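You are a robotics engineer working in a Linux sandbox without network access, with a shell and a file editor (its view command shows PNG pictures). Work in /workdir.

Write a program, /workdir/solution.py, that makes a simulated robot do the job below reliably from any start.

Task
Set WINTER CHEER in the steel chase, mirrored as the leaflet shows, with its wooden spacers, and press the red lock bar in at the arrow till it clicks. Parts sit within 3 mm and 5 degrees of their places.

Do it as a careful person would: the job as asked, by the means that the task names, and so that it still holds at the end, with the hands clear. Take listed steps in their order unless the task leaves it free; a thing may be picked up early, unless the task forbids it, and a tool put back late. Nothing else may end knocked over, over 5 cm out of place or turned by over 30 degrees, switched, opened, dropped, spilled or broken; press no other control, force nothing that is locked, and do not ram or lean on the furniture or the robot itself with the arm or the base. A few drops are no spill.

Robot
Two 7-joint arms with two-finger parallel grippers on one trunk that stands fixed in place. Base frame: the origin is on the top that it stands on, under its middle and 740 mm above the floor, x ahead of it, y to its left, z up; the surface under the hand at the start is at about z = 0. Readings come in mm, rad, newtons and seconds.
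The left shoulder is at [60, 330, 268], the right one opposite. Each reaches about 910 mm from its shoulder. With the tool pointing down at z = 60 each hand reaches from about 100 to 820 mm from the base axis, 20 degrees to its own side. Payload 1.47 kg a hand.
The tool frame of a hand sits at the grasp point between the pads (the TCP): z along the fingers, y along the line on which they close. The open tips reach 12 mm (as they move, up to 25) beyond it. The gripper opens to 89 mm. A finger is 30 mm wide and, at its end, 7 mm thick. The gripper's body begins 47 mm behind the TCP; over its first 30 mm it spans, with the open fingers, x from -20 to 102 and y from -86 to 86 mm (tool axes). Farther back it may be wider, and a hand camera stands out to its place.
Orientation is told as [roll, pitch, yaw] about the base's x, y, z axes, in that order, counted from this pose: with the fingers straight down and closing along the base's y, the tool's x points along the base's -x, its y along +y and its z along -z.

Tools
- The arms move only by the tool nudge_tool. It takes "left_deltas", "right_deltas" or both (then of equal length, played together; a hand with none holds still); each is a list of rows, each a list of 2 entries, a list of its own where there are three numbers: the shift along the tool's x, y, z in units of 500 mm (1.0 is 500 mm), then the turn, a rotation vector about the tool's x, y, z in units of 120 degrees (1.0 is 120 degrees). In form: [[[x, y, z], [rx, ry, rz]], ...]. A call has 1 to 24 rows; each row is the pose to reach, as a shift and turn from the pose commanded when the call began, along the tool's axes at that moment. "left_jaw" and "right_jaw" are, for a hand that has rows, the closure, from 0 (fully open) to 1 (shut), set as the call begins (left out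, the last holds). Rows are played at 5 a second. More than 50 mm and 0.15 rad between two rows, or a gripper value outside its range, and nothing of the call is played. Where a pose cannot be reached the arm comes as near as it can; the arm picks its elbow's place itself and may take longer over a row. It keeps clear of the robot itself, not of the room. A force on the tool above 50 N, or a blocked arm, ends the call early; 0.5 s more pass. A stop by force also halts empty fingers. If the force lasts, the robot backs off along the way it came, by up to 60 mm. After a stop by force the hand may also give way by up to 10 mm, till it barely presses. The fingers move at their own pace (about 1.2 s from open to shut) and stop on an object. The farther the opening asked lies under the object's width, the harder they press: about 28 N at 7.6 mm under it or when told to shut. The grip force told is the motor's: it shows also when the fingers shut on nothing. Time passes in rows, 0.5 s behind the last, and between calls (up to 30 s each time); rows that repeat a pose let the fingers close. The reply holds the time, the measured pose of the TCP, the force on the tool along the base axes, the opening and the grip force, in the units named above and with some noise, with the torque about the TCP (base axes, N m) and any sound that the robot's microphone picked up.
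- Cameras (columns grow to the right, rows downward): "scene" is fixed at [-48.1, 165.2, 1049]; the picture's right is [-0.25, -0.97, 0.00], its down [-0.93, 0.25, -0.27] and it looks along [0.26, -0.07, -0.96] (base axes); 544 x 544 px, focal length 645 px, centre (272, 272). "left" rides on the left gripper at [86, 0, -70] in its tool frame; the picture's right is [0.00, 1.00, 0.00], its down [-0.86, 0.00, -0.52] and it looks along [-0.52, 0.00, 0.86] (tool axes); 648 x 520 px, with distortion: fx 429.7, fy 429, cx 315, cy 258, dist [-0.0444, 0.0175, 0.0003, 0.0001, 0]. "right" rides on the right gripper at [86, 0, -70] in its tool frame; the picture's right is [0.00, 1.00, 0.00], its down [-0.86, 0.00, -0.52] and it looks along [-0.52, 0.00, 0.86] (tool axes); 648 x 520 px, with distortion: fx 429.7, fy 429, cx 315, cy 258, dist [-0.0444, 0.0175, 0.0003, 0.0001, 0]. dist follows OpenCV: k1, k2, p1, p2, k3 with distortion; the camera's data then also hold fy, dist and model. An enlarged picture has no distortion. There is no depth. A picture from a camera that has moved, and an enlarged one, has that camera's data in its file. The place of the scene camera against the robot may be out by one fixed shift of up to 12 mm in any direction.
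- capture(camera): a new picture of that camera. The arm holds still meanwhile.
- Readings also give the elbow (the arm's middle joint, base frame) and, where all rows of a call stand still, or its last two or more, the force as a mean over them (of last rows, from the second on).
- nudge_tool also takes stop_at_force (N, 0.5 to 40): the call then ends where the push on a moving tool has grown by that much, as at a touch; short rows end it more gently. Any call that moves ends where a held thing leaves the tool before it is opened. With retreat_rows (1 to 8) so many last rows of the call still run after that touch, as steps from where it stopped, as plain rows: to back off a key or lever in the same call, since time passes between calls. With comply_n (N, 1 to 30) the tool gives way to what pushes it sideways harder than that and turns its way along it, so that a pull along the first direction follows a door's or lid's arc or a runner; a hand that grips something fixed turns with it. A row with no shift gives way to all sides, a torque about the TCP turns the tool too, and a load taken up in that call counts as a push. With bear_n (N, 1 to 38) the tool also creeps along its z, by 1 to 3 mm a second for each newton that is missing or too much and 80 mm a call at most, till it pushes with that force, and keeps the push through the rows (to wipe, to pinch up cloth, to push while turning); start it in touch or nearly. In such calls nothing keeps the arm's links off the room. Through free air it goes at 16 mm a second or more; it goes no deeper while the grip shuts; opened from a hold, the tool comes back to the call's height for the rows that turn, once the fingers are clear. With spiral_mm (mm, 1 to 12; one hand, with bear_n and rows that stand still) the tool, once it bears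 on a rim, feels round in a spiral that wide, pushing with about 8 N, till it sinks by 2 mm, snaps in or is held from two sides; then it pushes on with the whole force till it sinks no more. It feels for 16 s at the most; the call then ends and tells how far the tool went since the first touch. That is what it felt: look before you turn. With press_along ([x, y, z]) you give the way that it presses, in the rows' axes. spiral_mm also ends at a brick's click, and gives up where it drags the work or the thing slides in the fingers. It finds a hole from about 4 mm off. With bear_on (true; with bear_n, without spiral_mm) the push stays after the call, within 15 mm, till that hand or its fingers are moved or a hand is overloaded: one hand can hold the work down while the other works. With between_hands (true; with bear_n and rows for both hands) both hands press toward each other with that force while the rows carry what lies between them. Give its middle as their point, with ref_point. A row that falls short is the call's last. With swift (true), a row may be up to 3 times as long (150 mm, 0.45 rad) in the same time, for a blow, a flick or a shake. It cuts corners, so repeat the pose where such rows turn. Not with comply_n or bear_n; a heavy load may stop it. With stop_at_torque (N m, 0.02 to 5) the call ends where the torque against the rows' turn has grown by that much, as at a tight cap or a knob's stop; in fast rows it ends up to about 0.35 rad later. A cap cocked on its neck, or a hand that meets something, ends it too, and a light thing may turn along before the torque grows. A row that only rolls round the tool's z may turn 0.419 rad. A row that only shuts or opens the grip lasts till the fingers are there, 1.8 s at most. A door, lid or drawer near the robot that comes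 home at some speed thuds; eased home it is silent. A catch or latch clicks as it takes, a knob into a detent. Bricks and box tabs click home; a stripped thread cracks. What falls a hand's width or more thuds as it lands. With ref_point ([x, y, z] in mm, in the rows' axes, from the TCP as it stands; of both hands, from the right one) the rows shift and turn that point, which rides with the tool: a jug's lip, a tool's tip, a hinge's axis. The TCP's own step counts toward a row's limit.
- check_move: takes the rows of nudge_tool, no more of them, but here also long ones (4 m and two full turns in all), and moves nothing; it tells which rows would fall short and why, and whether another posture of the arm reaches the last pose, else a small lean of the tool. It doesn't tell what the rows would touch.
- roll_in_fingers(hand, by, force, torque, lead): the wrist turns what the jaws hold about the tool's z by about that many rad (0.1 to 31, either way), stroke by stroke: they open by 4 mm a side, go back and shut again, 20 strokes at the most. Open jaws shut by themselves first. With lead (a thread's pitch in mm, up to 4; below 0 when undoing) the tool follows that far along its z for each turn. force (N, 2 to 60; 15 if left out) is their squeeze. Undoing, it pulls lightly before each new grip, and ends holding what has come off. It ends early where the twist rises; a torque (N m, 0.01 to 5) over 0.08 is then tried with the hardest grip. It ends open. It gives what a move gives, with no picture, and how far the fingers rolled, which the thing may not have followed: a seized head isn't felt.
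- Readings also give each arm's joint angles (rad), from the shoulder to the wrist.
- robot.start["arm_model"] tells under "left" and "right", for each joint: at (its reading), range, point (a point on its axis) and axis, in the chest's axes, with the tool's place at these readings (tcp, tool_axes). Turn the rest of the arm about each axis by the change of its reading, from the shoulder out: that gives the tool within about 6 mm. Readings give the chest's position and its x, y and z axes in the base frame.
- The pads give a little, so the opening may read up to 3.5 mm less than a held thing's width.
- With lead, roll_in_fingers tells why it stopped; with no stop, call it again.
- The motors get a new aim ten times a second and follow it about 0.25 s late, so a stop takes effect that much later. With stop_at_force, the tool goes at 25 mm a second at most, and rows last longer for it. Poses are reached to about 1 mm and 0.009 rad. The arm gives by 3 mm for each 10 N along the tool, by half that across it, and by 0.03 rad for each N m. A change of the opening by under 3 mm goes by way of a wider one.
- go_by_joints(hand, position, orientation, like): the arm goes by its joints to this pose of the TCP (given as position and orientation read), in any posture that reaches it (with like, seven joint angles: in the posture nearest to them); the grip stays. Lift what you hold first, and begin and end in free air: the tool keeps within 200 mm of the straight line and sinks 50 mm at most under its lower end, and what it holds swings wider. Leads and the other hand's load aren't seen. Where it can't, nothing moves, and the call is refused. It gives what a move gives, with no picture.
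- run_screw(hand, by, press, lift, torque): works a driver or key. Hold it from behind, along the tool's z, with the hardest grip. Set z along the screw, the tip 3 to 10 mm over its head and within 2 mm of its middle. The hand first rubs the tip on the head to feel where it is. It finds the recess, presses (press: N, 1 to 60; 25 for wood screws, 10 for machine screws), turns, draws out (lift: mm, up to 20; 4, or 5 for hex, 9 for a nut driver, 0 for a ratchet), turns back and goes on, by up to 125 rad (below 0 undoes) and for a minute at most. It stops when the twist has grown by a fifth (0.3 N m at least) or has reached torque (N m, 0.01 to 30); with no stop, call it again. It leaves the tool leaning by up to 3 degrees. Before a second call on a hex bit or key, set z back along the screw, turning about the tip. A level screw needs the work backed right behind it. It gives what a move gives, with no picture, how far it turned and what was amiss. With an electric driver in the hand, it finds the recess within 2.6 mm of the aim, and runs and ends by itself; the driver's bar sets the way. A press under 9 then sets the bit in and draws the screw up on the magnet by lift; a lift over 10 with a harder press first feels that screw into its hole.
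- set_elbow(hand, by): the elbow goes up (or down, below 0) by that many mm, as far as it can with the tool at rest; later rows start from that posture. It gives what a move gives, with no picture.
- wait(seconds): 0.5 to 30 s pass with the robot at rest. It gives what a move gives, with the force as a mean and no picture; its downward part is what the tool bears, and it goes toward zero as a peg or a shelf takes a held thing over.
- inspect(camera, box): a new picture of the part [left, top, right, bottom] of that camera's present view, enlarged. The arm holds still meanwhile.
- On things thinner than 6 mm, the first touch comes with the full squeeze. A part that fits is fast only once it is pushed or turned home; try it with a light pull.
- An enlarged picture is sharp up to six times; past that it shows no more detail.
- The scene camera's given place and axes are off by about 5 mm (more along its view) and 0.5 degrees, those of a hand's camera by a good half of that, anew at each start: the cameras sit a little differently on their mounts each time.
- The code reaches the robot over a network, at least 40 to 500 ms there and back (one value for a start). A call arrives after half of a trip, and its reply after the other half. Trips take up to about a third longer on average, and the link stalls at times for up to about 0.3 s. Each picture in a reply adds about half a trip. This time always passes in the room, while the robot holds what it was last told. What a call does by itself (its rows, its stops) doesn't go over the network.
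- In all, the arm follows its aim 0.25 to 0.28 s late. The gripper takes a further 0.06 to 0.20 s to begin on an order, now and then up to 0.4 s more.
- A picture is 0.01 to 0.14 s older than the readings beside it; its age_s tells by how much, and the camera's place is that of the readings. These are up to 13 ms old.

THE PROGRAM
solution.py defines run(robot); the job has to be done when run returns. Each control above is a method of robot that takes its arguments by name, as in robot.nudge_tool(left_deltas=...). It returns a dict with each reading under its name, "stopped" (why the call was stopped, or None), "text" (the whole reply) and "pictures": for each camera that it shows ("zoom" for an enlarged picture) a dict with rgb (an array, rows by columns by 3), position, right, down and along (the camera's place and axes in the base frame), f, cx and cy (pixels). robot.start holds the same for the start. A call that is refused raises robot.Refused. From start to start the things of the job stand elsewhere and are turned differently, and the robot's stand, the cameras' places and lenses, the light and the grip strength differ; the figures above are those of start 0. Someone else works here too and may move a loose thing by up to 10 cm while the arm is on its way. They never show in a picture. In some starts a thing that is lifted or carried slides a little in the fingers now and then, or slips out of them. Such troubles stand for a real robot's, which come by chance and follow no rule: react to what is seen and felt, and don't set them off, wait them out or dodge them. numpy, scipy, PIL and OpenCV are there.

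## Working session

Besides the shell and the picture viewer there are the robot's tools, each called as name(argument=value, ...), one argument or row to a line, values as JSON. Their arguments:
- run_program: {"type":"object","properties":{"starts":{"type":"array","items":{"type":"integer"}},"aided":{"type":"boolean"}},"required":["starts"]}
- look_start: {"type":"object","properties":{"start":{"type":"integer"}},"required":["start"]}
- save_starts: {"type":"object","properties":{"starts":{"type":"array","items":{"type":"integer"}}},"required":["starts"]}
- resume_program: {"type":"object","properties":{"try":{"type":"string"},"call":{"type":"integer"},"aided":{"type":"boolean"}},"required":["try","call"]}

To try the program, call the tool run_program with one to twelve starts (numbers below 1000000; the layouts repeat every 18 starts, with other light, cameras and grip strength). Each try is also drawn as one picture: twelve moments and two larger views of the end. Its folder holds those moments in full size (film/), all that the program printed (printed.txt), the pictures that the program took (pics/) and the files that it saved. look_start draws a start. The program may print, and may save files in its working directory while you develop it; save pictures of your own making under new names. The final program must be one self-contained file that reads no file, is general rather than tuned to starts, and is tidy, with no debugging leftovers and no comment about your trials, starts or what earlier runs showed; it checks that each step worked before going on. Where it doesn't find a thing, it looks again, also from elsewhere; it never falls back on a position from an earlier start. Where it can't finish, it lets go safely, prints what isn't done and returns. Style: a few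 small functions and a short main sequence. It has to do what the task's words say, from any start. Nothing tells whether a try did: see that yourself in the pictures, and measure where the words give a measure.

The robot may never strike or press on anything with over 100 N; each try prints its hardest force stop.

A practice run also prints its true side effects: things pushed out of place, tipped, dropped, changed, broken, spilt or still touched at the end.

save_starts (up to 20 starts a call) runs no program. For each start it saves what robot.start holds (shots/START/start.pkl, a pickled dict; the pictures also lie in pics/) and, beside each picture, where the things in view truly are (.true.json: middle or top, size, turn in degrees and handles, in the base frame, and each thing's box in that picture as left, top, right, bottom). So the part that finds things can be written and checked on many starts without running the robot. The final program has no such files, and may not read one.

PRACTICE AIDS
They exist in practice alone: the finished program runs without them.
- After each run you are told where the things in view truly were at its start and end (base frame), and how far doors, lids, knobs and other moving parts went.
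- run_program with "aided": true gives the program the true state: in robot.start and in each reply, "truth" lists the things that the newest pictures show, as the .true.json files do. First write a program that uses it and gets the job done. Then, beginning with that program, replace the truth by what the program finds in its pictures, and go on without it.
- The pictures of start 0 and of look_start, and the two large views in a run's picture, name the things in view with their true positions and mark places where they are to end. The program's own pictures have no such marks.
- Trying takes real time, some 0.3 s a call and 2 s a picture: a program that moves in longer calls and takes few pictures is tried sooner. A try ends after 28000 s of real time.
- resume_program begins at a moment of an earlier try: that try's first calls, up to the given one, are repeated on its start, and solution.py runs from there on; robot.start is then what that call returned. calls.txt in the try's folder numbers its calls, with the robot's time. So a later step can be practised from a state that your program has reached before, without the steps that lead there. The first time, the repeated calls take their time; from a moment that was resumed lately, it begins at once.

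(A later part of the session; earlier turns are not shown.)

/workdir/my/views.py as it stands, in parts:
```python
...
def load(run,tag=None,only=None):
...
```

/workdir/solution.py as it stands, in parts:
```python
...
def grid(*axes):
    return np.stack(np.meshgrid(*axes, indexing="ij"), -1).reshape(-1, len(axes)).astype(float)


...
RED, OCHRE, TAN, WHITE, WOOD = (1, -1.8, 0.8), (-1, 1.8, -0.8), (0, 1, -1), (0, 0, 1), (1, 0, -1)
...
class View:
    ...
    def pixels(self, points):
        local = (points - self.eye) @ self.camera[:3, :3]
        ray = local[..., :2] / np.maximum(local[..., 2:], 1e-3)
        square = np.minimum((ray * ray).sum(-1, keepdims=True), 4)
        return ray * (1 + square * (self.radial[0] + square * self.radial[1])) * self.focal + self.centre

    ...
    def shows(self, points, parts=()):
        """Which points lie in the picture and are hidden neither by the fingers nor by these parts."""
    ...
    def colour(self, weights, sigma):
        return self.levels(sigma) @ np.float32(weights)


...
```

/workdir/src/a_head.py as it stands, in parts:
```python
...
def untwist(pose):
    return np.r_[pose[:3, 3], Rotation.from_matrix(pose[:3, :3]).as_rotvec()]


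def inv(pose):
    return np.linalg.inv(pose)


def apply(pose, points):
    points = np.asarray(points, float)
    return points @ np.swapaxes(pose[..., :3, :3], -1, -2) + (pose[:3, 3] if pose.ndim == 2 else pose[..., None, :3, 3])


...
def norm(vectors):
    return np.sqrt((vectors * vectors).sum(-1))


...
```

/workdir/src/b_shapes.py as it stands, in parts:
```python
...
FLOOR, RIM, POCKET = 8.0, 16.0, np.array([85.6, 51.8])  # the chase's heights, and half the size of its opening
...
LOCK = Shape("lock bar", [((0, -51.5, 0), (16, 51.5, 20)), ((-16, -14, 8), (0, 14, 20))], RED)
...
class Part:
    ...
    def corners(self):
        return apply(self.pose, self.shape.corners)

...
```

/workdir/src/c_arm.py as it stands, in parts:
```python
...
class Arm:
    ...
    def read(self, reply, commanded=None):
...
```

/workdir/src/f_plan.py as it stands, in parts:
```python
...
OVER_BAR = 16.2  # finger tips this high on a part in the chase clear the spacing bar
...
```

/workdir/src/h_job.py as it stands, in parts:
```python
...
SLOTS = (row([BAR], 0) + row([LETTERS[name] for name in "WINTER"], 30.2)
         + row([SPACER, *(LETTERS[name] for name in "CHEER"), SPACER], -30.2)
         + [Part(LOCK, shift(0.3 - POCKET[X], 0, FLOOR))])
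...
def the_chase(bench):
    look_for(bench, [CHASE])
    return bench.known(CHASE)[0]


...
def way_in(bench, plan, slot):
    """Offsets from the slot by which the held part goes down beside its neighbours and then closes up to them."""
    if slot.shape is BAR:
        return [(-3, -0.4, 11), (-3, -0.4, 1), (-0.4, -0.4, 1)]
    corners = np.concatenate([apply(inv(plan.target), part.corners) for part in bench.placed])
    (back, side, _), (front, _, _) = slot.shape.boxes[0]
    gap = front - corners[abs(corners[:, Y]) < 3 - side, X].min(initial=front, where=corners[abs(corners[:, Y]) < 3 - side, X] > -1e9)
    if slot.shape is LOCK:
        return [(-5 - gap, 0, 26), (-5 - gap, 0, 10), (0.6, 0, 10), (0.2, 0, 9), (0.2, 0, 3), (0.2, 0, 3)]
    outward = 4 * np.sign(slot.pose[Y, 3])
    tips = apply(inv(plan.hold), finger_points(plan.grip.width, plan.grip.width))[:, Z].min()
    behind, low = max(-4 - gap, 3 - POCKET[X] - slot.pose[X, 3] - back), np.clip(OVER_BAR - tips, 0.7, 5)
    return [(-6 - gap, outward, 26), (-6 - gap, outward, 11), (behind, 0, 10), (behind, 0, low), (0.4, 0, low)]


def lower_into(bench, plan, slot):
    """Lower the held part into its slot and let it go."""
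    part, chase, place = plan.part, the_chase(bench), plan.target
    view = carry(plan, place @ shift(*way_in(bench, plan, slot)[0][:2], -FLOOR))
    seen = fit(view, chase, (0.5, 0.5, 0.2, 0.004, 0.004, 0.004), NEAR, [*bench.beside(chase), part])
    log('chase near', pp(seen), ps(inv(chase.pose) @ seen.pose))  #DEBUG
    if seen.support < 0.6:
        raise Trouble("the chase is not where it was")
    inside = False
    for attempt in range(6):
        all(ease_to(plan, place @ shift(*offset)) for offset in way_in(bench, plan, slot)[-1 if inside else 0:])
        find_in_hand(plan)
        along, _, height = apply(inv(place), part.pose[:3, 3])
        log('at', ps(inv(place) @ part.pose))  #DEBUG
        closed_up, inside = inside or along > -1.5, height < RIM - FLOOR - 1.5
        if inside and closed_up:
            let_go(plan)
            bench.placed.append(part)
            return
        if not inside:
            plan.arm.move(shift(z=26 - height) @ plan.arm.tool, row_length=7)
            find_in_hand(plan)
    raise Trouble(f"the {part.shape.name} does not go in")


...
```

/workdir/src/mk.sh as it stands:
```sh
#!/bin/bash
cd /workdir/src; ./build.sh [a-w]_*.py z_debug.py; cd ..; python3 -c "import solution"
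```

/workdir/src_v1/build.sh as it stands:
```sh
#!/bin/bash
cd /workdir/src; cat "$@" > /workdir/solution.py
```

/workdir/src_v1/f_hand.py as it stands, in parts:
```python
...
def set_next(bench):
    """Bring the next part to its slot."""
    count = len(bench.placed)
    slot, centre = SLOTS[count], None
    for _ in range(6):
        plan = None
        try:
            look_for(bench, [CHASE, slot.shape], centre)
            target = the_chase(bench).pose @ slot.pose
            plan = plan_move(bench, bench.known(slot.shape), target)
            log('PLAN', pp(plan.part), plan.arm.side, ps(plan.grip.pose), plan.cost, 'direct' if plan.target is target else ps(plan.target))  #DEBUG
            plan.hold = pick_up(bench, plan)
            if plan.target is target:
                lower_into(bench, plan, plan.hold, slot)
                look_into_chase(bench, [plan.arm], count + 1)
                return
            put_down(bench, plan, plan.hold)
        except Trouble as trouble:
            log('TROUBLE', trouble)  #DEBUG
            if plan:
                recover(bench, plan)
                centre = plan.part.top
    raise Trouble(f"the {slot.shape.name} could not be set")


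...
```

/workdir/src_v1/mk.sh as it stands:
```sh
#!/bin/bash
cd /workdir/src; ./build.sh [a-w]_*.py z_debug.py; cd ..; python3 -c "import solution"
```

```bash
cd /workdir/src; cat > ../my/ed.py <<'E'
def sub(f,a,b):
    f='/workdir/src/'+f
    s=open(f).read(); assert s.count(a)==1,(f,a,s.count(a)); open(f,'w').write(s.replace(a,b))
def between(f,a,b,new):
    f='/workdir/src/'+f
    s=open(f).read(); i=s.index(a); j=s.index(b,i+1) if b else len(s); open(f,'w').write(s[:i]+new+s[j:])
E
cd ../my; python3 - <<'E'
from ed import *
between('h_job.py','    corners = np.concatenate([apply(inv(plan.target)','    outward = 4','''    gap = max([0] + [-(inv(the_chase(bench).pose @ other.pose) @ part.pose)[X, 3] for part, other in zip(bench.placed, SLOTS)
                     if slot.shape is LOCK or other.pose[Y, 3] == slot.pose[Y, 3]])
    if slot.shape is LOCK:
        return [(-5 - gap, 0, 26), (-5 - gap, 0, 10), (0.6, 0, 10), (0.2, 0, 9), (0.2, 0, 3.5)]
''')
sub('h_job.py',"behind, low = max(-4 - gap, 3 - POCKET[X] - slot.pose[X, 3] - back), np.clip(OVER_BAR - tips, 0.7, 5)","low = np.clip(OVER_BAR - tips, 0.7, 5)\n    behind = max(-4 - gap, 3 - POCKET[X] - slot.corners[:, X].min())")
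sub('h_job.py','''        along, _, height = apply(inv(place), part.pose[:3, 3])
''','''        along, _, height, *tilt = untwist(inv(place) @ part.pose)
''')
sub('h_job.py',"closed_up, inside = inside or along > -1.5, height < RIM - FLOOR - 1.5","closed_up = inside or (along > -1.3 and np.linalg.norm(tilt) < 0.04)\n        inside = height < RIM - FLOOR - 1.5")
sub('h_job.py',"for attempt in range(6):","for _ in range(6):")
E
../src/mk.sh; grep -h "pressed\|heard" ../runs/016*/log.txt | cut -c1-250
```

```text
817 nudge left 883.7 [-0.02 -0.05 17.  ] -> (217.1 107.7 53.2 / 179.8 0.1 -1.1) err [0. 0. 0.] F [-0.2  0.6  0.9] w 0.0 18.6 heard: snap | stopped in row 14 (left hand): the force on the tool changed by as much as was asked; the commanded pose now l
817 pressed True 0.65
718 nudge left 786.0 [-0.   -0.02 17.  ] -> (311.5 68.5 52.5 / 180.0 -0.1 0.0) err [0. 0. 0.] F [-0.2 -0.2  0.9] w 0.0 22.0 heard: snap | stopped in row 16 (left hand): the force on the tool changed by as much as was asked; the commanded pose now l
718 pressed True -0.04
```

run_program(
  starts=[0,1,5,6,13,14],
  aided=true,
)

```text
start 0: the program ran to its end; ended at 794 s after 528 calls; force stops 0; side effects: none; picture: runs/017_start0/film.png
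truly, at the start (base frame, mm): steel chase middle [321.0, 1.0, 8.0], turned -89.0 degrees; letter w block middle [443.0, -65.0, 12.0], turned 94.0 degrees; letter i block middle [86.0, 188.0, 10.0], turned 178.0 degrees; letter n block middle [79.0, -113.0, 10.0], turned -92.0 degrees; letter t block middle [193.0, -28.0, 10.0], turned 134.0 degrees; letter e block middle [104.0, 48.0, 10.0], turned 87.0 degrees; letter r block middle [364.0, -199.0, 12.0], turned 58.0 degrees; spacing block middle [201.0, 149.0, 8.0], turned 85.0 degrees; letter c block middle [428.0, -214.0, 12.0], turned -97.0 degrees; letter h block middle [193.0, 210.0, 10.0], turned 82.0 degrees; letter e block middle [449.0, 381.0, 12.0], turned 70.0 degrees; letter e block middle [312.0, -317.0, 10.0], turned 76.0 degrees; letter r block middle [469.0, 237.0, 12.0], turned -2.0 degrees; spacing block middle [183.0, -142.0, 7.0], turned 77.0 degrees; spacing bar middle [329.0, 143.0, 8.0], turned -179.0 degrees; lock bar middle [378.0, 269.0, 10.0], turned -21.0 degrees
truly, at the end (base frame, mm): steel chase middle [321.0, 1.0, 8.0], turned -89.0 degrees; letter w block middle [352.0, -64.0, 20.0], turned -89.0 degrees; letter i block middle [352.0, -37.0, 20.0], turned -89.0 degrees; letter n block middle [352.0, -17.0, 20.0], turned -89.0 degrees; letter t block middle [351.0, 9.0, 20.0], turned -89.0 degrees; letter e block middle [290.0, 16.0, 20.0], turned -89.0 degrees; letter r block middle [351.0, 57.0, 20.0], turned -89.0 degrees; spacing block middle [292.0, -78.0, 17.0], turned -89.0 degrees; letter c block middle [291.0, -58.0, 20.0], turned -89.0 degrees; letter h block middle [291.0, -32.0, 20.0], turned -89.0 degrees; letter e block middle [291.0, -7.0, 20.0], turned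 -89.0 degrees; letter e block middle [351.0, 32.0, 20.0], turned -89.0 degrees; letter r block middle [290.0, 41.0, 20.0], turned -89.0 degrees; spacing block middle [290.0, 62.0, 17.0], turned -89.0 degrees; spacing bar middle [321.0, -8.0, 16.0], turned 91.0 degrees; lock bar middle [319.0, 86.0, 18.0], turned -89.0 degrees

start 1: the program ran to its end; ended at 2179 s after 1210 calls; force stops 0; side effects: none; picture: runs/017_start1/film.png
truly, at the start (base frame, mm): steel chase middle [274.0, -6.0, 8.0], turned -91.0 degrees; letter w block middle [387.0, -276.0, 12.0], turned -81.0 degrees; letter i block middle [174.0, 151.0, 12.0], turned 142.0 degrees; letter n block middle [159.0, -29.0, 11.0], turned 85.0 degrees; letter t block middle [149.0, -113.0, 11.0], turned -130.0 degrees; letter e block middle [502.0, 243.0, 10.0], turned 37.0 degrees; letter r block middle [278.0, -197.0, 12.0], turned 170.0 degrees; spacing block middle [145.0, 41.0, 7.0], turned -135.0 degrees; letter c block middle [77.0, -91.0, 10.0], turned -83.0 degrees; letter h block middle [437.0, 64.0, 12.0], turned -47.0 degrees; letter e block middle [399.0, 288.0, 12.0], turned 67.0 degrees; letter e block middle [157.0, -286.0, 11.0], turned 61.0 degrees; letter r block middle [91.0, -18.0, 10.0], turned 64.0 degrees; spacing block middle [176.0, -421.0, 7.0], turned 107.0 degrees; spacing bar middle [403.0, -55.0, 8.0], turned -70.0 degrees; lock bar middle [338.0, 187.0, 10.0], turned 129.0 degrees
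truly, at the end (base frame, mm): steel chase middle [274.0, -6.0, 8.0], turned -91.0 degrees; letter w block middle [304.0, -72.0, 20.0], turned -91.0 degrees; letter i block middle [304.0, -45.0, 20.0], turned -91.0 degrees; letter n block middle [305.0, -23.0, 20.0], turned 89.0 degrees; letter t block middle [305.0, 4.0, 20.0], turned -92.0 degrees; letter e block middle [502.0, 243.0, 10.0], turned 37.0 degrees; letter r block middle [278.0, -197.0, 12.0], turned 170.0 degrees; spacing block middle [145.0, 41.0, 7.0], turned -135.0 degrees; letter c block middle [77.0, -91.0, 10.0], turned -83.0 degrees; letter h block middle [437.0, 64.0, 12.0], turned -47.0 degrees; letter e block middle [457.0, 335.0, 10.0], turned 96.0 degrees; letter e block middle [157.0, -286.0, 11.0], turned 61.0 degrees; letter r block middle [91.0, -18.0, 10.0], turned 64.0 degrees; spacing block middle [176.0, -421.0, 7.0], turned 107.0 degrees; spacing bar middle [305.0, -320.0, 9.0], turned 1.0 degrees; lock bar middle [338.0, 187.0, 10.0], turned 129.0 degrees
Not done: the spacing bar was taken for something else. Still to be set and locked: spacing bar, W, I, N, T, E, R, spacer, C, H, E, E, R, spacer, lock bar.

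start 5: the program ran to its end; ended at 758 s after 564 calls; force stops 0; side effects: none; picture: runs/017_start5/film.png
truly, at the start (base frame, mm): steel chase middle [259.0, -42.0, 8.0], turned -96.0 degrees; letter w block middle [441.0, -377.0, 12.0], turned 2.0 degrees; letter i block middle [386.0, 202.0, 12.0], turned 77.0 degrees; letter n block middle [432.0, -155.0, 12.0], turned 101.0 degrees; letter t block middle [136.0, -258.0, 10.0], turned 57.0 degrees; letter e block middle [66.0, -73.0, 10.0], turned -82.0 degrees; letter r block middle [277.0, -251.0, 12.0], turned -176.0 degrees; spacing block middle [495.0, 200.0, 7.0], turned 65.0 degrees; letter c block middle [128.0, -66.0, 10.0], turned -174.0 degrees; letter h block middle [433.0, 40.0, 12.0], turned 136.0 degrees; letter e block middle [301.0, 166.0, 12.0], turned 82.0 degrees; letter e block middle [299.0, -191.0, 12.0], turned 71.0 degrees; letter r block middle [136.0, 83.0, 10.0], turned -134.0 degrees; spacing block middle [366.0, -402.0, 8.0], turned -58.0 degrees; spacing bar middle [369.0, -29.0, 8.0], turned -93.0 degrees; lock bar middle [354.0, 252.0, 10.0], turned 89.0 degrees
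truly, at the end (base frame, mm): steel chase middle [259.0, -42.0, 8.0], turned -96.0 degrees; letter w block middle [284.0, -110.0, 20.0], turned -96.0 degrees; letter i block middle [286.0, -83.0, 20.0], turned -96.0 degrees; letter n block middle [288.0, -63.0, 20.0], turned 85.0 degrees; letter t block middle [291.0, -38.0, 20.0], turned -95.0 degrees; letter e block middle [230.0, -23.0, 20.0], turned -95.0 degrees; letter r block middle [295.0, 10.0, 20.0], turned -96.0 degrees; spacing block middle [235.0, 22.0, 17.0], turned 85.0 degrees; letter c block middle [224.0, -97.0, 20.0], turned -95.0 degrees; letter h block middle [227.0, -70.0, 20.0], turned -95.0 degrees; letter e block middle [293.0, -14.0, 20.0], turned -95.0 degrees; letter e block middle [229.0, -46.0, 20.0], turned -95.0 degrees; letter r block middle [233.0, 1.0, 20.0], turned -95.0 degrees; spacing block middle [221.0, -117.0, 17.0], turned 84.0 degrees; spacing bar middle [259.0, -50.0, 16.0], turned 84.0 degrees; lock bar middle [268.0, 43.0, 18.0], turned -96.0 degrees

start 6: the program ran to its end; ended at 894 s after 573 calls; force stops 0; side effects: none; picture: runs/017_start6/film.png
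truly, at the start (base frame, mm): steel chase middle [313.0, 11.0, 8.0], turned -83.0 degrees; letter w block middle [355.0, -148.0, 12.0], turned 163.0 degrees; letter i block middle [110.0, -17.0, 10.0], turned -11.0 degrees; letter n block middle [287.0, -356.0, 11.0], turned -3.0 degrees; letter t block middle [222.0, -169.0, 12.0], turned 134.0 degrees; letter e block middle [495.0, 362.0, 12.0], turned 67.0 degrees; letter r block middle [386.0, -234.0, 12.0], turned 138.0 degrees; spacing block middle [419.0, 107.0, 9.0], turned 177.0 degrees; letter c block middle [131.0, -164.0, 10.0], turned -103.0 degrees; letter h block middle [446.0, -33.0, 12.0], turned -6.0 degrees; letter e block middle [358.0, 181.0, 12.0], turned -32.0 degrees; letter e block middle [481.0, -116.0, 12.0], turned -124.0 degrees; letter r block middle [285.0, 213.0, 12.0], turned -2.0 degrees; spacing block middle [176.0, -238.0, 7.0], turned -57.0 degrees; spacing bar middle [485.0, 119.0, 8.0], turned 101.0 degrees; lock bar middle [465.0, 254.0, 10.0], turned -82.0 degrees
truly, at the end (base frame, mm): steel chase middle [313.0, 11.0, 8.0], turned -83.0 degrees; letter w block middle [351.0, -50.0, 20.0], turned -83.0 degrees; letter i block middle [348.0, -23.0, 20.0], turned 97.0 degrees; letter n block middle [345.0, -3.0, 20.0], turned 97.0 degrees; letter t block middle [342.0, 23.0, 20.0], turned -83.0 degrees; letter e block middle [495.0, 362.0, 12.0], turned 67.0 degrees; letter r block middle [386.0, -234.0, 12.0], turned 138.0 degrees; spacing block middle [419.0, 107.0, 9.0], turned 177.0 degrees; letter c block middle [131.0, -164.0, 10.0], turned -103.0 degrees; letter h block middle [446.0, -33.0, 12.0], turned -6.0 degrees; letter e block middle [358.0, 181.0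, 12.0], turned -32.0 degrees; letter e block middle [481.0, -116.0, 12.0], turned -124.0 degrees; letter r block middle [285.0, 213.0, 12.0], turned -2.0 degrees; spacing block middle [176.0, -238.0, 7.0], turned -57.0 degrees; spacing bar middle [510.0, 58.0, 6.0], turned 89.0 degrees; lock bar middle [465.0, 254.0, 10.0], turned -82.0 degrees
Not done: the spacing bar is not where it was seen. Still to be set and locked: spacing bar, W, I, N, T, E, R, spacer, C, H, E, E, R, spacer, lock bar.

start 13: the program ran to its end; ended at 703 s after 535 calls; force stops 0; side effects: none; picture: runs/017_start13/film.png
truly, at the start (base frame, mm): steel chase middle [221.0, -82.0, 7.0], turned -8.0 degrees; letter w block middle [390.0, -253.0, 12.0], turned 164.0 degrees; letter i block middle [369.0, -135.0, 12.0], turned 9.0 degrees; letter n block middle [334.0, 78.0, 12.0], turned -176.0 degrees; letter t block middle [486.0, -38.0, 12.0], turned 156.0 degrees; letter e block middle [380.0, 15.0, 12.0], turned -4.0 degrees; letter r block middle [390.0, -439.0, 10.0], turned 166.0 degrees; spacing block middle [214.0, 204.0, 9.0], turned 72.0 degrees; letter c block middle [313.0, -369.0, 10.0], turned -91.0 degrees; letter h block middle [352.0, 223.0, 12.0], turned 58.0 degrees; letter e block middle [452.0, 207.0, 12.0], turned 117.0 degrees; letter e block middle [294.0, -317.0, 12.0], turned -80.0 degrees; letter r block middle [472.0, 125.0, 12.0], turned -154.0 degrees; spacing block middle [227.0, -292.0, 9.0], turned -71.0 degrees; spacing bar middle [429.0, -10.0, 8.0], turned -90.0 degrees; lock bar middle [375.0, 288.0, 10.0], turned -84.0 degrees
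truly, at the end (base frame, mm): steel chase middle [221.0, -82.0, 7.0], turned -8.0 degrees; letter w block middle [290.0, -60.0, 20.0], turned -8.0 degrees; letter i block middle [263.0, -57.0, 19.0], turned -8.0 degrees; letter n block middle [243.0, -54.0, 19.0], turned 172.0 degrees; letter t block middle [218.0, -51.0, 19.0], turned -8.0 degrees; letter e block middle [195.0, -48.0, 18.0], turned -8.0 degrees; letter r block middle [177.0, -106.0, 18.0], turned -8.0 degrees; spacing block middle [295.0, -123.0, 17.0], turned -8.0 degrees; letter c block middle [274.0, -120.0, 19.0], turned -8.0 degrees; letter h block middle [248.0, -116.0, 19.0], turned -8.0 degrees; letter e block middle [224.0, -113.0, 19.0], turned -8.0 degrees; letter e block middle [201.0, -111.0, 19.0], turned -8.0 degrees; letter r block middle [170.0, -45.0, 18.0], turned -8.0 degrees; spacing block middle [156.0, -104.0, 15.0], turned 173.0 degrees; spacing bar middle [229.0, -83.0, 15.0], turned 172.0 degrees; lock bar middle [136.0, -71.0, 16.0], turned -8.0 degrees

start 14: the program ran to its end; ended at 260 s after 131 calls; force stops 0; side effects: none; picture: runs/017_start14/film.png
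truly, at the start (base frame, mm): steel chase middle [223.0, -163.0, 7.0], turned -1.0 degrees; letter i block middle [297.0, -43.0, 12.0], turned 36.0 degrees; letter n block middle [224.0, -25.0, 12.0], turned -153.0 degrees; letter t block middle [372.0, -432.0, 12.0], turned 138.0 degrees; letter e block middle [429.0, 50.0, 12.0], turned -49.0 degrees; letter r block middle [231.0, -454.0, 12.0], turned 49.0 degrees; spacing block middle [365.0, -257.0, 9.0], turned -60.0 degrees; letter c block middle [454.0, -437.0, 11.0], turned 102.0 degrees; letter h block middle [101.0, -56.0, 10.0], turned -103.0 degrees; letter e block middle [183.0, 56.0, 12.0], turned 79.0 degrees; letter e block middle [427.0, -266.0, 12.0], turned -41.0 degrees; letter r block middle [111.0, 29.0, 10.0], turned 12.0 degrees; spacing bar middle [377.0, -95.0, 8.0], turned 102.0 degrees; lock bar middle [382.0, 124.0, 10.0], turned -88.0 degrees; leaflet middle [576.0, -156.0, 131.0], turned -88.0 degrees; letter f block middle [378.0, -316.0, 12.0], turned -89.0 degrees
truly, at the end (base frame, mm): steel chase middle [223.0, -163.0, 7.0], turned -1.0 degrees; letter w block middle [210.0, -549.0, 10.0], turned -98.0 degrees; letter i block middle [297.0, -43.0, 12.0], turned 36.0 degrees; letter n block middle [224.0, -25.0, 12.0], turned -153.0 degrees; letter t block middle [372.0, -432.0, 12.0], turned 138.0 degrees; letter e block middle [429.0, 50.0, 12.0], turned -49.0 degrees; letter r block middle [231.0, -454.0, 12.0], turned 49.0 degrees; spacing block middle [365.0, -257.0, 9.0], turned -60.0 degrees; letter c block middle [454.0, -437.0, 11.0], turned 102.0 degrees; letter h block middle [101.0, -56.0, 10.0], turned -103.0 degrees; letter e block middle [183.0, 56.0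, 12.0], turned 79.0 degrees; letter e block middle [427.0, -266.0, 12.0], turned -41.0 degrees; letter r block middle [111.0, 29.0, 10.0], turned 12.0 degrees; spacing bar middle [377.0, -95.0, 8.0], turned 102.0 degrees; lock bar middle [382.0, 124.0, 10.0], turned -88.0 degrees; letter f block middle [378.0, -316.0, 12.0], turned -89.0 degrees
Not done: the left camera's pictures do not agree. Still to be set and locked: spacing bar, W, I, N, T, E, R, spacer, C, H, E, E, R, spacer, lock bar.
```

```bash
cd /workdir; for s in 0 1 5 6 13 14; do echo == $s; grep -E 'TROUBLE |WRONG|found dropped|gone|calibrated' runs/017_start$s/log.txt | cut -c1-200 | head -14; done
```

```text
== 0
150 calibrated left 6 [ 0.56 -2.8   0.2   6.32  2.92 -0.45  0.28] 0.87 R(468.8 237.1 0.2 / -0.1 -0.3 -1.8) 0.00 0.00; TRUE letter r block d=[-0.25  0.16] yaw -2.0 tilt 0 z [0.0, 23.0]
165 calibrated right 6 [-0.06 -1.51  5.23 -3.5   6.7  -1.59  0.95] 0.88 M(270.7 -178.4 0.4 / 0.2 0.1 -92.7) 0.00 0.00; TRUE spacing block d=[ 87.66 -36.46] yaw 77.0 tilt 0 z [-2.0, 16.0]
== 1
142 calibrated left 6 [-1.5  -1.25  1.21  1.51 -1.86 -0.01  0.5 ] 0.66 E(403.3 287.9 0.0 / -0.1 -0.0 76.5) 0.00 0.00; TRUE letter e block d=[-53.67 -47.15] yaw 96.0 tilt 0 z [-2.0, 21.0]
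148 calibrated left 2 None 0 U(219.6 269.7 0.0 / 0.0 0.0 -92.6) 0.00 0.00; TRUE letter i block d=[ 45.6  118.71] yaw 142.0 tilt 0 z [0.0, 23.0]
164 calibrated left 6 [-0.98  0.61 -0.62 -2.6   0.04 -0.57  0.27] 0.81 F(377.6 -166.4 -0.0 / -0.0 0.0 -88.7) 0.00 0.00; TRUE letter r block d=[99.63 30.63] yaw 170.0 tilt 0 z [0.0, 23.0]
181 calibrated right 6 [-1.66 -1.63  1.52  2.03  2.62  0.22  0.46] 0.96 F(377.8 -166.3 0.2 / 0.1 -0.0 -88.5) 0.00 0.00; TRUE letter r block d=[99.74 30.7 ] yaw 170.0 tilt 0 z [0.0, 23.0]
384 WRONG [0]
387 gone I(303.4 -44.1 7.9 / -0.2 -0.0 -91.2) 0.00 0.00;
649 found dropped spacing bar(269.9 -6.6 21.9 / -4.4 1.7 87.6) 0.93 0.89; TRUE steel chase d=[-4.66 -0.38] yaw -91.0 tilt 0 z [0.0, 16.0]
803 TROUBLE there is no room for the fingers
874 TROUBLE the spacing bar is not seen in the fingers
1065 TROUBLE the spacing bar does not go in
1155 TROUBLE the spacing bar does not go in
1204 TROUBLE stopped (left hand): the held thing left the tool; the commanded pose is now the measured one
1415 TROUBLE the spacing bar does not go in
1535 TROUBLE the spacing bar does not go in
== 5
140 calibrated left 6 [-4.08  1.89  4.44  2.49  1.48  3.03  0.92] 0.93 E(301.4 166.1 0.0 / -0.0 -0.3 81.7) 0.00 0.00; TRUE letter e block d=[0.38 0.02] yaw 82.0 tilt 0 z [0.0, 23.0]
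155 calibrated right 6 [-0.71  3.39  1.98  1.04 -1.55  0.68  0.84] 0.9 E(298.7 -191.1 0.3 / -0.1 -0.1 71.1) 0.00 0.00; TRUE letter e block d=[-0.28 -0.07] yaw 71.0 tilt 0 z [0.0, 23.0]
524 TROUBLE stopped (left hand): the held thing left the tool; the commanded pose is now the measured one
548 TROUBLE the spacer is not where it was seen
== 6
132 calibrated left 6 [-2.96 -1.42  0.97 -2.97 -1.33 -0.41  0.52] 0.92 E(358.0 180.9 0.4 / -0.1 0.2 -32.4) 0.00 0.00; TRUE letter e block d=[ 0.01 -0.14] yaw -32.0 tilt 0 z [0.0, 23.0]
149 calibrated right 6 [-1.92  2.31 -0.71  2.86  2.97 -2.39  0.15] 0.9 W(354.8 -148.5 0.7 / 0.1 0.0 163.3) 0.00 0.00; TRUE letter w block d=[-0.24 -0.51] yaw 163.0 tilt 0 z [0.0, 23.0]
284 WRONG [0]
410 TROUBLE the spacing bar does not go in
470 TROUBLE the spacing bar does not go in
536 TROUBLE the spacing bar does not go in
632 TROUBLE the spacing bar does not go in
730 TROUBLE the spacing bar does not go in
765 TROUBLE the spacing bar is not where it was seen
== 13
137 calibrated left 6 [-1.67 -0.65  0.79  0.28 -0.99  0.13  0.35] 0.62 N(331.7 83.2 0.0 / 0.0 -0.1 -166.4) 0.00 0.00; TRUE letter n block d=[-13.26 -54.83] yaw 179.0 tilt 0 z [0.0, 23.0]
150 calibrated left 6 [ 0.15 -0.54 -2.41  0.81  0.24 -2.4  -0.13] 0.92 E(380.1 15.1 -0.1 / -0.0 -0.0 -3.9) 0.00 0.00; TRUE letter e block d=[0.06 0.08] yaw -4.0 tilt 0 z [0.0, 23.0]
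166 calibrated right 6 [ 1.85 -1.48  0.91  2.19  0.65 -0.74  0.23] 0.95 F(427.8 -166.4 0.1 / 0.1 -0.1 -89.0) 0.00 0.00; TRUE letter i block d=[ 58.78 -31.36] yaw 9.0 tilt 0 z [0.0, 23.0]
== 14
239 calibrated left 0 None 0 U(225.1 118.0 0.0 / 0.0 0.0 -92.4) 0.00 0.00; TRUE letter e block d=[42.07 61.97] yaw 79.0 tilt 0 z [0.0, 23.0]
243 calibrated left 0 None 0 E(427.2 51.9 0.0 / 0.0 0.0 -48.5) 0.00 0.00; TRUE letter e block d=[-1.81  1.95] yaw -49.0 tilt 0 z [0.0, 23.0]
247 calibrated left 0 None 0 E(186.0 55.2 0.0 / 0.0 0.0 79.4) 0.00 0.00; TRUE letter e block d=[ 3.   -0.78] yaw 79.0 tilt 0 z [0.0, 23.0]
```

```bash
cd /workdir; awk '$1<=385' runs/017_start1/log.txt | grep -E "slot spacing|PLAN| at " | cut -c1-160; echo; awk '$1<=300' runs/017_start6/log.txt | grep -E "slot spacing|PLAN| at |found sp" | cut -c1-160; echo; grep -E "leg|room" runs/017_start14/log.txt | cut -c1-130 | tail -8; grep  room runs/017_start14/log.txt
```

```text
205 PLAN spacing bar(402.9 -52.9 0.4 / 4.6 2.1 110.0) 0.86 0.79; right (-0.0 0.0 35.3 / 180.0 0.0 180.0) 0.73 direct
223 at (-0.7 -0.8 1.7 / 0.0 -0.0 -0.1)
227 slot spacing bar (-0.7 -1.1 -0.0 / -0.1 0.3 -0.0) 0.97 0.97 TRUE spacing bar d=[0.06 0.25] yaw 89.0 tilt 0 z [8.0, 23.0]
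228 PLAN W(385.4 -276.0 1.8 / 0.2 -0.1 -80.7) 0.96 0.91; left (0.0 -0.0 36.9 / 180.0 0.0 -0.0) 0.75 direct
248 at (-0.0 0.3 1.5 / -0.3 0.3 0.3)
252 slot spacing bar (-0.3 -1.0 -0.0 / 0.0 0.1 -0.1) 0.97 0.85 TRUE spacing bar d=[-0.09 -0.38] yaw 89.0 tilt 0 z [8.0, 23.0]
252 PLAN I(172.2 152.5 -0.0 / 0.2 -0.1 141.9) 0.97 0.93; right (-10.2 0.0 36.9 / 180.0 0.0 180.0) 1.58 direct
277 at (0.8 -0.1 2.8 / 0.3 -0.2 0.1)
282 slot spacing bar (-0.8 -1.4 -0.0 / 0.2 0.0 -0.0) 0.97 0.66 TRUE spacing bar d=[-0.58  0.12] yaw 89.0 tilt 0 z [8.0, 23.0]
283 PLAN N(158.6 -27.1 -1.6 / 4.1 0.5 -94.9) 0.96 0.91; right (0.0 0.0 34.2 / 180.0 0.0 90.0) 3.58 (416.0 -38.0 0.0 / 0.0 0.0 -90.0)
310 slot spacing bar (-0.8 -1.0 -0.0 / -0.1 0.1 -0.2) 0.97 0.79 TRUE spacing bar d=[0.17 0.14] yaw 89.0 tilt 0 z [8.0, 23.0]
310 PLAN N(417.3 -37.9 0.7 / 0.2 -0.3 -90.1) 0.96 0.91; left (-4.0 -0.0 36.9 / 180.0 0.0 -0.0) 0.85 direct
332 at (-0.2 0.9 0.7 / 0.8 0.1 -0.7)
337 slot spacing bar (-0.8 -2.9 -0.1 / 0.0 -0.1 -1.1) 0.98 0.94 TRUE spacing bar d=[-0.04  0.17] yaw 88.0 tilt 0 z [8.0, 23.0]
340 slot spacing bar (-0.5 -3.0 -0.0 / 0.0 0.1 -1.0) 0.97 0.94 TRUE spacing bar d=[ 0.37 -0.24] yaw 88.0 tilt 0 z [8.0, 23.0]
343 slot spacing bar (-1.0 -2.9 -0.1 / -0.0 -0.1 -1.1) 0.98 0.94 TRUE spacing bar d=[0.15 0.81] yaw 88.0 tilt 0 z [8.0, 23.0]
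346 slot spacing bar (-1.1 -2.9 -0.1 / -0.0 -0.1 -1.1) 0.98 0.94 TRUE spacing bar d=[0.1  0.35] yaw 88.0 tilt 0 z [8.0, 23.0]
349 slot spacing bar (-1.0 -2.7 -0.1 / 0.0 0.2 -1.3) 0.97 0.89 TRUE spacing bar d=[0.49 0.54] yaw 88.0 tilt 0 z [8.0, 23.0]
349 PLAN T(148.4 -111.2 -1.7 / 2.5 1.6 -129.9) 0.98 0.99; left (-5.3 -0.0 36.9 / 180.0 0.0 -0.0) 1.12 direct
368 at (0.1 -0.9 2.3 / -0.9 -1.0 0.4)
372 slot spacing bar (-0.8 -2.9 -0.1 / 0.0 -0.1 -1.1) 0.98 0.88 TRUE spacing bar d=[-0.11  0.29] yaw 88.0 tilt 0 z [8.0, 23.0]
376 slot spacing bar (-0.4 -3.0 -0.1 / 0.0 0.1 -1.1) 0.97 0.93 TRUE spacing bar d=[ 0.18 -0.23] yaw 88.0 tilt 0 z [8.0, 23.0]
378 slot spacing bar (-1.0 -3.0 -0.1 / -0.0 -0.1 -1.1) 0.98 0.94 TRUE spacing bar d=[0.18 0.58] yaw 88.0 tilt 0 z [8.0, 23.0]
381 slot spacing bar (-1.1 -3.0 -0.1 / -0.0 -0.1 -1.1) 0.98 0.94 TRUE spacing bar d=[0.18 0.63] yaw 88.0 tilt 0 z [8.0, 23.0]
384 slot spacing bar (-0.8 -2.7 -0.1 / 0.0 0.1 -1.3) 0.97 0.88 TRUE spacing bar d=[0.17 0.33] yaw 88.0 tilt 0 z [8.0, 23.0]

43 found spacing bar(486.8 115.4 0.6 / -3.5 1.8 100.7) 0.94 0.95; TRUE spacing bar d=[ 1.29 -3.47] yaw 101.0 tilt 0 z [0.0, 15.0]
48 found spacer(419.5 103.0 0.5 / -1.3 -0.6 -2.9) 0.93 0.97; TRUE spacing block d=[ 0.44 -3.78] yaw 177.0 tilt 0 z [0.0, 18.0]
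68 found spacer(174.3 -234.5 -2.2 / 0.6 -1.0 122.1) 0.93 0.96; TRUE spacing block d=[-1.49  3.37] yaw -57.0 tilt 0 z [-2.0, 16.0]
151 PLAN spacing bar(486.8 115.4 0.6 / -3.5 1.8 100.7) 0.94 0.95; left (0.0 -0.0 35.3 / 180.0 0.0 -0.0) 1.2 direct
173 at (-0.6 -0.2 2.0 / 0.6 0.3 -0.1)
177 slot spacing bar (-0.1 0.6 -0.0 / -0.1 -0.1 0.5) 0.97 0.92 TRUE spacing bar d=[-0.18  0.03] yaw -82.0 tilt 0 z [8.0, 23.0]
177 PLAN W(355.0 -149.9 -1.3 / 2.9 0.3 163.4) 0.95 0.74; right (-0.0 0.0 36.9 / 180.0 0.0 180.0) 0.54 direct
197 at (0.2 -0.6 4.1 / -0.2 0.0 -0.3)
200 slot spacing bar (-0.1 -0.5 -0.1 / -0.0 0.2 -0.1) 0.97 1.0 TRUE spacing bar d=[ 0.02 -0.17] yaw -83.0 tilt 0 z [8.0, 23.0]
201 PLAN I(108.5 -13.3 -1.4 / -0.3 -0.6 169.0) 0.97 0.91; right (-10.2 0.0 40.1 / 180.0 0.0 180.0) 7.21 direct
219 at (0.7 -0.2 1.2 / 0.5 -0.3 0.5)
222 slot spacing bar (-0.1 -0.6 -0.0 / 0.0 0.0 -0.1) 0.97 0.99 TRUE spacing bar d=[-0.   -0.45] yaw -83.0 tilt 0 z [8.0, 23.0]
223 PLAN N(287.3 -357.1 -1.6 / -3.0 -0.2 177.4) 0.94 0.88; right (-4.0 0.0 36.9 / 180.0 0.0 180.0) 1.29 direct
242 at (0.5 -0.2 3.1 / -0.2 -0.3 0.4)
246 slot spacing bar (-0.2 -0.5 -0.0 / -0.0 0.1 -0.3) 0.97 1.0 TRUE spacing bar d=[ 0.2  -0.37] yaw -83.0 tilt 0 z [8.0, 23.0]
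246 PLAN T(221.0 -165.7 -0.7 / -0.3 0.6 133.8) 0.99 0.82; left (-5.3 -0.0 36.9 / 180.0 0.0 -0.0) 1.32 direct
268 at (-0.7 0.1 1.4 / -0.7 0.3 0.5)
273 slot spacing bar (-0.1 -3.8 -0.1 / 0.0 -0.1 0.4) 0.98 0.84 TRUE spacing bar d=[-0.53  0.51] yaw -82.0 tilt 0 z [8.0, 23.0]
276 slot spacing bar (0.1 -3.9 -0.1 / 0.0 0.1 0.5) 0.97 0.9 TRUE spacing bar d=[-0.31  0.25] yaw -82.0 tilt 0 z [8.0, 23.0]
279 slot spacing bar (-0.1 -3.9 -0.1 / -0.0 -0.1 0.4) 0.98 0.95 TRUE spacing bar d=[-0.59  0.5 ] yaw -82.0 tilt 0 z [8.0, 23.0]
281 slot spacing bar (-0.0 -3.9 -0.1 / -0.0 -0.1 0.4) 0.98 0.99 TRUE spacing bar d=[-0.6   0.43] yaw -82.0 tilt 0 z [8.0, 23.0]
284 slot spacing bar (-0.0 -3.6 -0.1 / 0.0 0.1 0.3) 0.97 0.92 TRUE spacing bar d=[-0.35  0.08] yaw -82.0 tilt 0 z [8.0, 23.0]
287 found spacing bar(310.0 4.0 1.1 / -3.5 -2.7 97.7) 0.85 0.74; TRUE spacing bar d=[-0.37  1.59] yaw -82.0 tilt 0 z [8.0, 23.0]
293 found spacing bar(310.4 1.0 0.9 / -2.9 1.4 97.6) 0.93 0.59; TRUE spacing bar d=[-0.03 -0.84] yaw -82.0 tilt 0 z [8.0, 23.0]
299 found spacing bar(309.9 5.2 0.6 / -2.8 -1.1 97.6) 0.91 0.62; TRUE spacing bar d=[-0.41  3.02] yaw -82.0 tilt 0 z [8.0, 23.0]

222 leg right 237.9 (290.0 -55.4 506.6 / -179.9 -20.3 -180.0) off 0.05 err [ 0.   -0.4   0.17] w 88.8 
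224 leg right 244.1 (478.1 -288.3 751.7 / -144.2 34.5 -122.6) off 0.02 err [ 0.58 -0.19 -0.34] w 88.8 
225 leg right 246.3 (296.4 -99.4 567.8 / -160.6 11.1 -99.5) off 0.02 err [ 0.65 -0.66  0.3 ] w 88.8 
226 leg right 247.9 (135.5 -102.4 306.6 / 179.9 -20.2 -89.8) off 0.01 err [ 0.17 -0.66 -0.34] w 88.8 
227 leg right 250.1 (332.7 -319.3 307.5 / 179.9 -20.0 -179.9) off 0.01 err [ 0.59 -0.77  0.56] w 88.8 
229 leg right 251.6 (192.6 -318.5 307.5 / 179.9 -19.8 179.9) off 0.02 err [0.49 0.03 0.56] w 88.8 
232 leg right 257.9 (134.7 -55.3 307.3 / -180.0 -20.1 90.2) off 0.06 err [-0.63  0.01  0.36] w 88.8 
233 leg right 259.5 (276.1 -216.0 307.4 / 179.9 -20.4 90.1) off 0.01 err [ 0.77 -0.69  0.46] w 88.8 
30 room 0.87 (306.0 86.0 0.0 / 0.0 0.0 -0.6) 0.86 (170.1 -114.1 0.0 / 0.0 0.0 2.3) 0.16 (0.1 -542.0 0.0 / 0.0 0.0 0.0)
```

```bash
cd /workdir; awk '$1>=322 && $1<=335' runs/017_start1/log.txt | grep -E "nudge|in hand| at |chase near" | cut -c1-220; echo; awk '$1>=258 && $1<=270' runs/017_start6/log.txt | grep -E "nudge|in hand| at |chase near" | cut -c1-220; cat my/views.py
```

```text
322 nudge left 465.8 [  0.1    0.03 -42.  ] -> (416.5 -33.0 78.7 / -179.9 -0.1 -90.4) err [-0.9   0.61 -0.12] F [-0.2 -0.5  0.5] w 41.8 20.3 
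323 in hand N(416.5 -35.2 41.0 / -0.3 0.8 -90.1) 0.90 0.83; change (-0.8 -0.1 -0.3 / -0.1 0.8 0.1)
325 in hand N(307.9 -15.9 41.8 / 0.2 -0.5 -91.0) 0.88 0.80; change (-0.3 -0.0 -0.6 / 0.1 -0.3 -0.1)
325 chase near chase(274.0 -5.6 0.1 / -0.0 0.1 -91.2) 0.91 0.89; (0.1 -0.4 -0.1 / -0.2 0.1 -0.1)
326 nudge left 470.2 [0.42 0.04 7.39] -> (308.4 -13.6 72.8 / -179.5 -0.5 -91.2) err [0.21 0.46 0.27] F [-0.2  0.2 -1.5] w 41.8 20.1 
328 nudge left 472.2 [-0.13  0.05 15.  ] -> (308.1 -14.7 57.7 / -179.5 -0.5 -91.2) err [-0.13 -0.64  0.17] F [ 0.4  0.6 -1.1] w 41.8 19.7 
329 nudge left 473.5 [2. 4. 1.] -> (304.5 -16.5 56.8 / -179.5 -0.5 -91.2) err [ 0.3  -0.51  0.28] F [-0.2  1.3 -0.8] w 41.8 20.5 
330 nudge left 475.0 [-0.07  0.03  7.96] -> (304.6 -16.3 49.2 / -179.5 -0.5 -91.2) err [ 0.38 -0.31  0.64] F [-0.8 -1.4 -0.2] w 41.8 20.0 
330 nudge left 476.4 [ 5.98 -0.02  0.05] -> (304.7 -21.6 47.4 / -179.6 -0.4 -91.3) err [ 0.59  0.37 -1.16] F [-1.4  0.5 -0.6] w 41.8 19.8 
332 in hand N(305.1 -23.6 9.0 / 1.0 0.1 -91.8) 0.87 0.78; change (-0.1 0.3 -0.2 / 0.9 0.0 -0.7)
332 at (-0.2 0.9 0.7 / 0.8 0.1 -0.7)
334 nudge left 478.9 [0. 0. 0.] -> (305.4 -22.7 48.5 / -179.6 -0.4 -91.3) err [ 1.29 -0.73 -0.06] F [ 0.4  0.  -1.1] w 49.3 0.2 
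335 nudge left 480.5 [ -0.  -0. -20.] -> (304.8 -22.1 69.3 / -179.6 -0.4 -91.3) err [ 0.81 -0.31  0.74] F [ 0.5 -0.3  0. ] w 49.3 0.1 

258 nudge left 357.1 [ -0.06   0.13 -42.  ] -> (224.9 -171.9 79.5 / 179.9 0.0 133.8) err [-0.02  0.35  0.27] F [ 0.4 -0.7 -0.9] w 41.8 25.5 
259 in hand T(221.6 -168.3 42.4 / -0.5 0.0 134.1) 0.94 0.82; change (-0.4 -0.3 -0.2 / -0.4 0.0 0.4)
263 in hand T(344.5 30.5 41.1 / 0.0 -0.0 -82.8) 0.88 0.81; change (-1.4 0.1 -1.2 / 0.3 0.0 -0.2)
263 chase near chase(312.6 10.4 0.6 / 0.1 -0.3 -82.6) 0.00 0.80; (0.0 -0.1 0.2 / 0.1 -0.1 -0.1)
264 nudge left 364.0 [ 1.21 -0.08  6.82] -> (344.2 32.6 72.9 / -179.8 -0.1 -82.4) err [-0.06  0.32  0.29] F [ 0.4 -0.7 -0.1] w 41.8 25.3 
265 nudge left 365.9 [-0.03  0.04 15.  ] -> (344.4 32.3 57.7 / -179.8 -0.1 -82.4) err [0.14 0.08 0.09] F [-0.6  1.  -0.7] w 41.8 25.6 
265 nudge left 367.3 [2.01 4.   0.99] -> (341.1 29.9 57.5 / -179.8 -0.1 -82.5) err [0.54 0.19 0.88] F [ 0.2 -0.4 -0.5] w 41.8 25.2 
266 nudge left 368.8 [-0.02  0.02  8.1 ] -> (341.1 29.8 48.5 / -179.8 -0.1 -82.4) err [ 0.54  0.12 -0.02] F [0.5 0.6 0.1] w 41.8 25.7 
267 nudge left 370.1 [ 4.57 -0.01  0.01] -> (341.3 26.3 48.2 / -179.8 0.0 -82.4) err [ 0.14  1.15 -0.34] F [-0.1  1.5  1.2] w 41.8 25.6 
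268 in hand T(341.6 22.6 9.8 / -0.7 0.1 -82.0) 0.87 0.71; change (0.2 -0.2 -0.1 / -0.7 -0.1 0.3)
268 at (-0.7 0.1 1.4 / -0.7 0.3 0.5)
269 nudge left 372.4 [0. 0. 0.] -> (341.3 25.1 48.5 / 179.9 -0.4 -82.5) err [ 0.14 -0.05 -0.04] F [0.3 0.1 0.5] w 48.6 0.0 
270 nudge left 374.0 [ -0.   0. -20.] -> (340.6 25.5 68.3 / 179.9 -0.5 -82.4) err [-0.5   0.24 -0.24] F [0.6 0.  0.4] w 48.6 0.1 
import sys,pickle,cv2,numpy as np,types
sys.path.insert(0,'/workdir')
import solution as S
def load(run,tag=None,only=None):
    out=[]
    with open(f'/workdir/runs/{run}/views.pkl','rb') as f:
        while True:
            try: d=pickle.load(f)
            except EOFError: break
            if tag and not d['tag'].startswith(tag): continue
            if only and d['n'] not in only: continue
            d['raw']['rgb']=cv2.imdecode(d['raw']['rgb'],1)
            n=len(d['robot'])//2
            arm=types.SimpleNamespace(side=d['side'],camera_fix=(d['fix'] if np.ndim(d['fix'])==1 else np.zeros(7)),tool=d['tool'],opening=d['opening'],spheres=lambda:d['robot'][:n],other=types.SimpleNamespace(spheres=lambda:d['robot'][n:]))
            v=S.View(d['raw'],arm); v.d=d; out.append(v)
    return out
def draw(v,parts,k=1,reach=None):
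    im=cv2.resize(v.rgb,None,fx=k,fy=k,interpolation=cv2.INTER_CUBIC)
    for p in parts:
        w=p.shape.edge_weights(S.apply(S.inv(p.pose),v.eye)); P=S.apply(p.pose,p.shape.edges[:,0]); u=(v.pixels(P)+.5)*k-.5
        for x,ok in zip(u,(w>0)&v.shows(P)):
            if ok: cv2.circle(im,tuple(np.int32(x*16)),14,(0,255,0),-1,cv2.LINE_AA,4)
    return im
def pp(p): return f"{p.shape.name} {np.round(p.pose[:3,3],2)} rpy {np.round(S.Rotation.from_matrix(p.pose[:3,:3]).as_euler('xyz',degrees=True),2)} like {p.likeness:.2f} sup {p.support:.2f}"
```

```bash
cd /workdir/my; cat > t22.py <<'E'
import sys; from views import *
from solution import *
def woodmap(views):
    cells = grid(np.arange(-800, 800, 2), np.arange(-800, 800, 2), [0])
    total, count = np.zeros((2, len(cells)), np.float32)
    for view in views:
        seen = view.shows(cells) & (norm(cells - view.eye) < 1.6 * view.eye[Z])
        warmth = ndimage.map_coordinates(view.colour(WOOD, 0.9), view.pixels(cells[seen]).T[::-1], order=0)
        total[seen] += np.tanh((warmth - np.percentile(warmth, 90) + 0.3) / 0.1)
        count[seen] += 1
    return cv2.GaussianBlur((total / np.maximum(count, 1)).reshape(800, 800), (0, 0), 1.5)
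if __name__=='__main__':
    ims=[]
    for r in sys.argv[1:]:
        w=woodmap(load(r,only=range(1,7)))
        ims.append(np.uint8(w[350:][::-1,::-1]*127+128))
    cv2.imwrite('a.png',cv2.resize(np.vstack([np.hstack(ims[i:i+2]) for i in range(0,len(ims),2)]),None,fx=.75,fy=.75))
E
python3 t22.py 017_start14 017_start13 017_start5 016_start10
```

```text
(no output)
```

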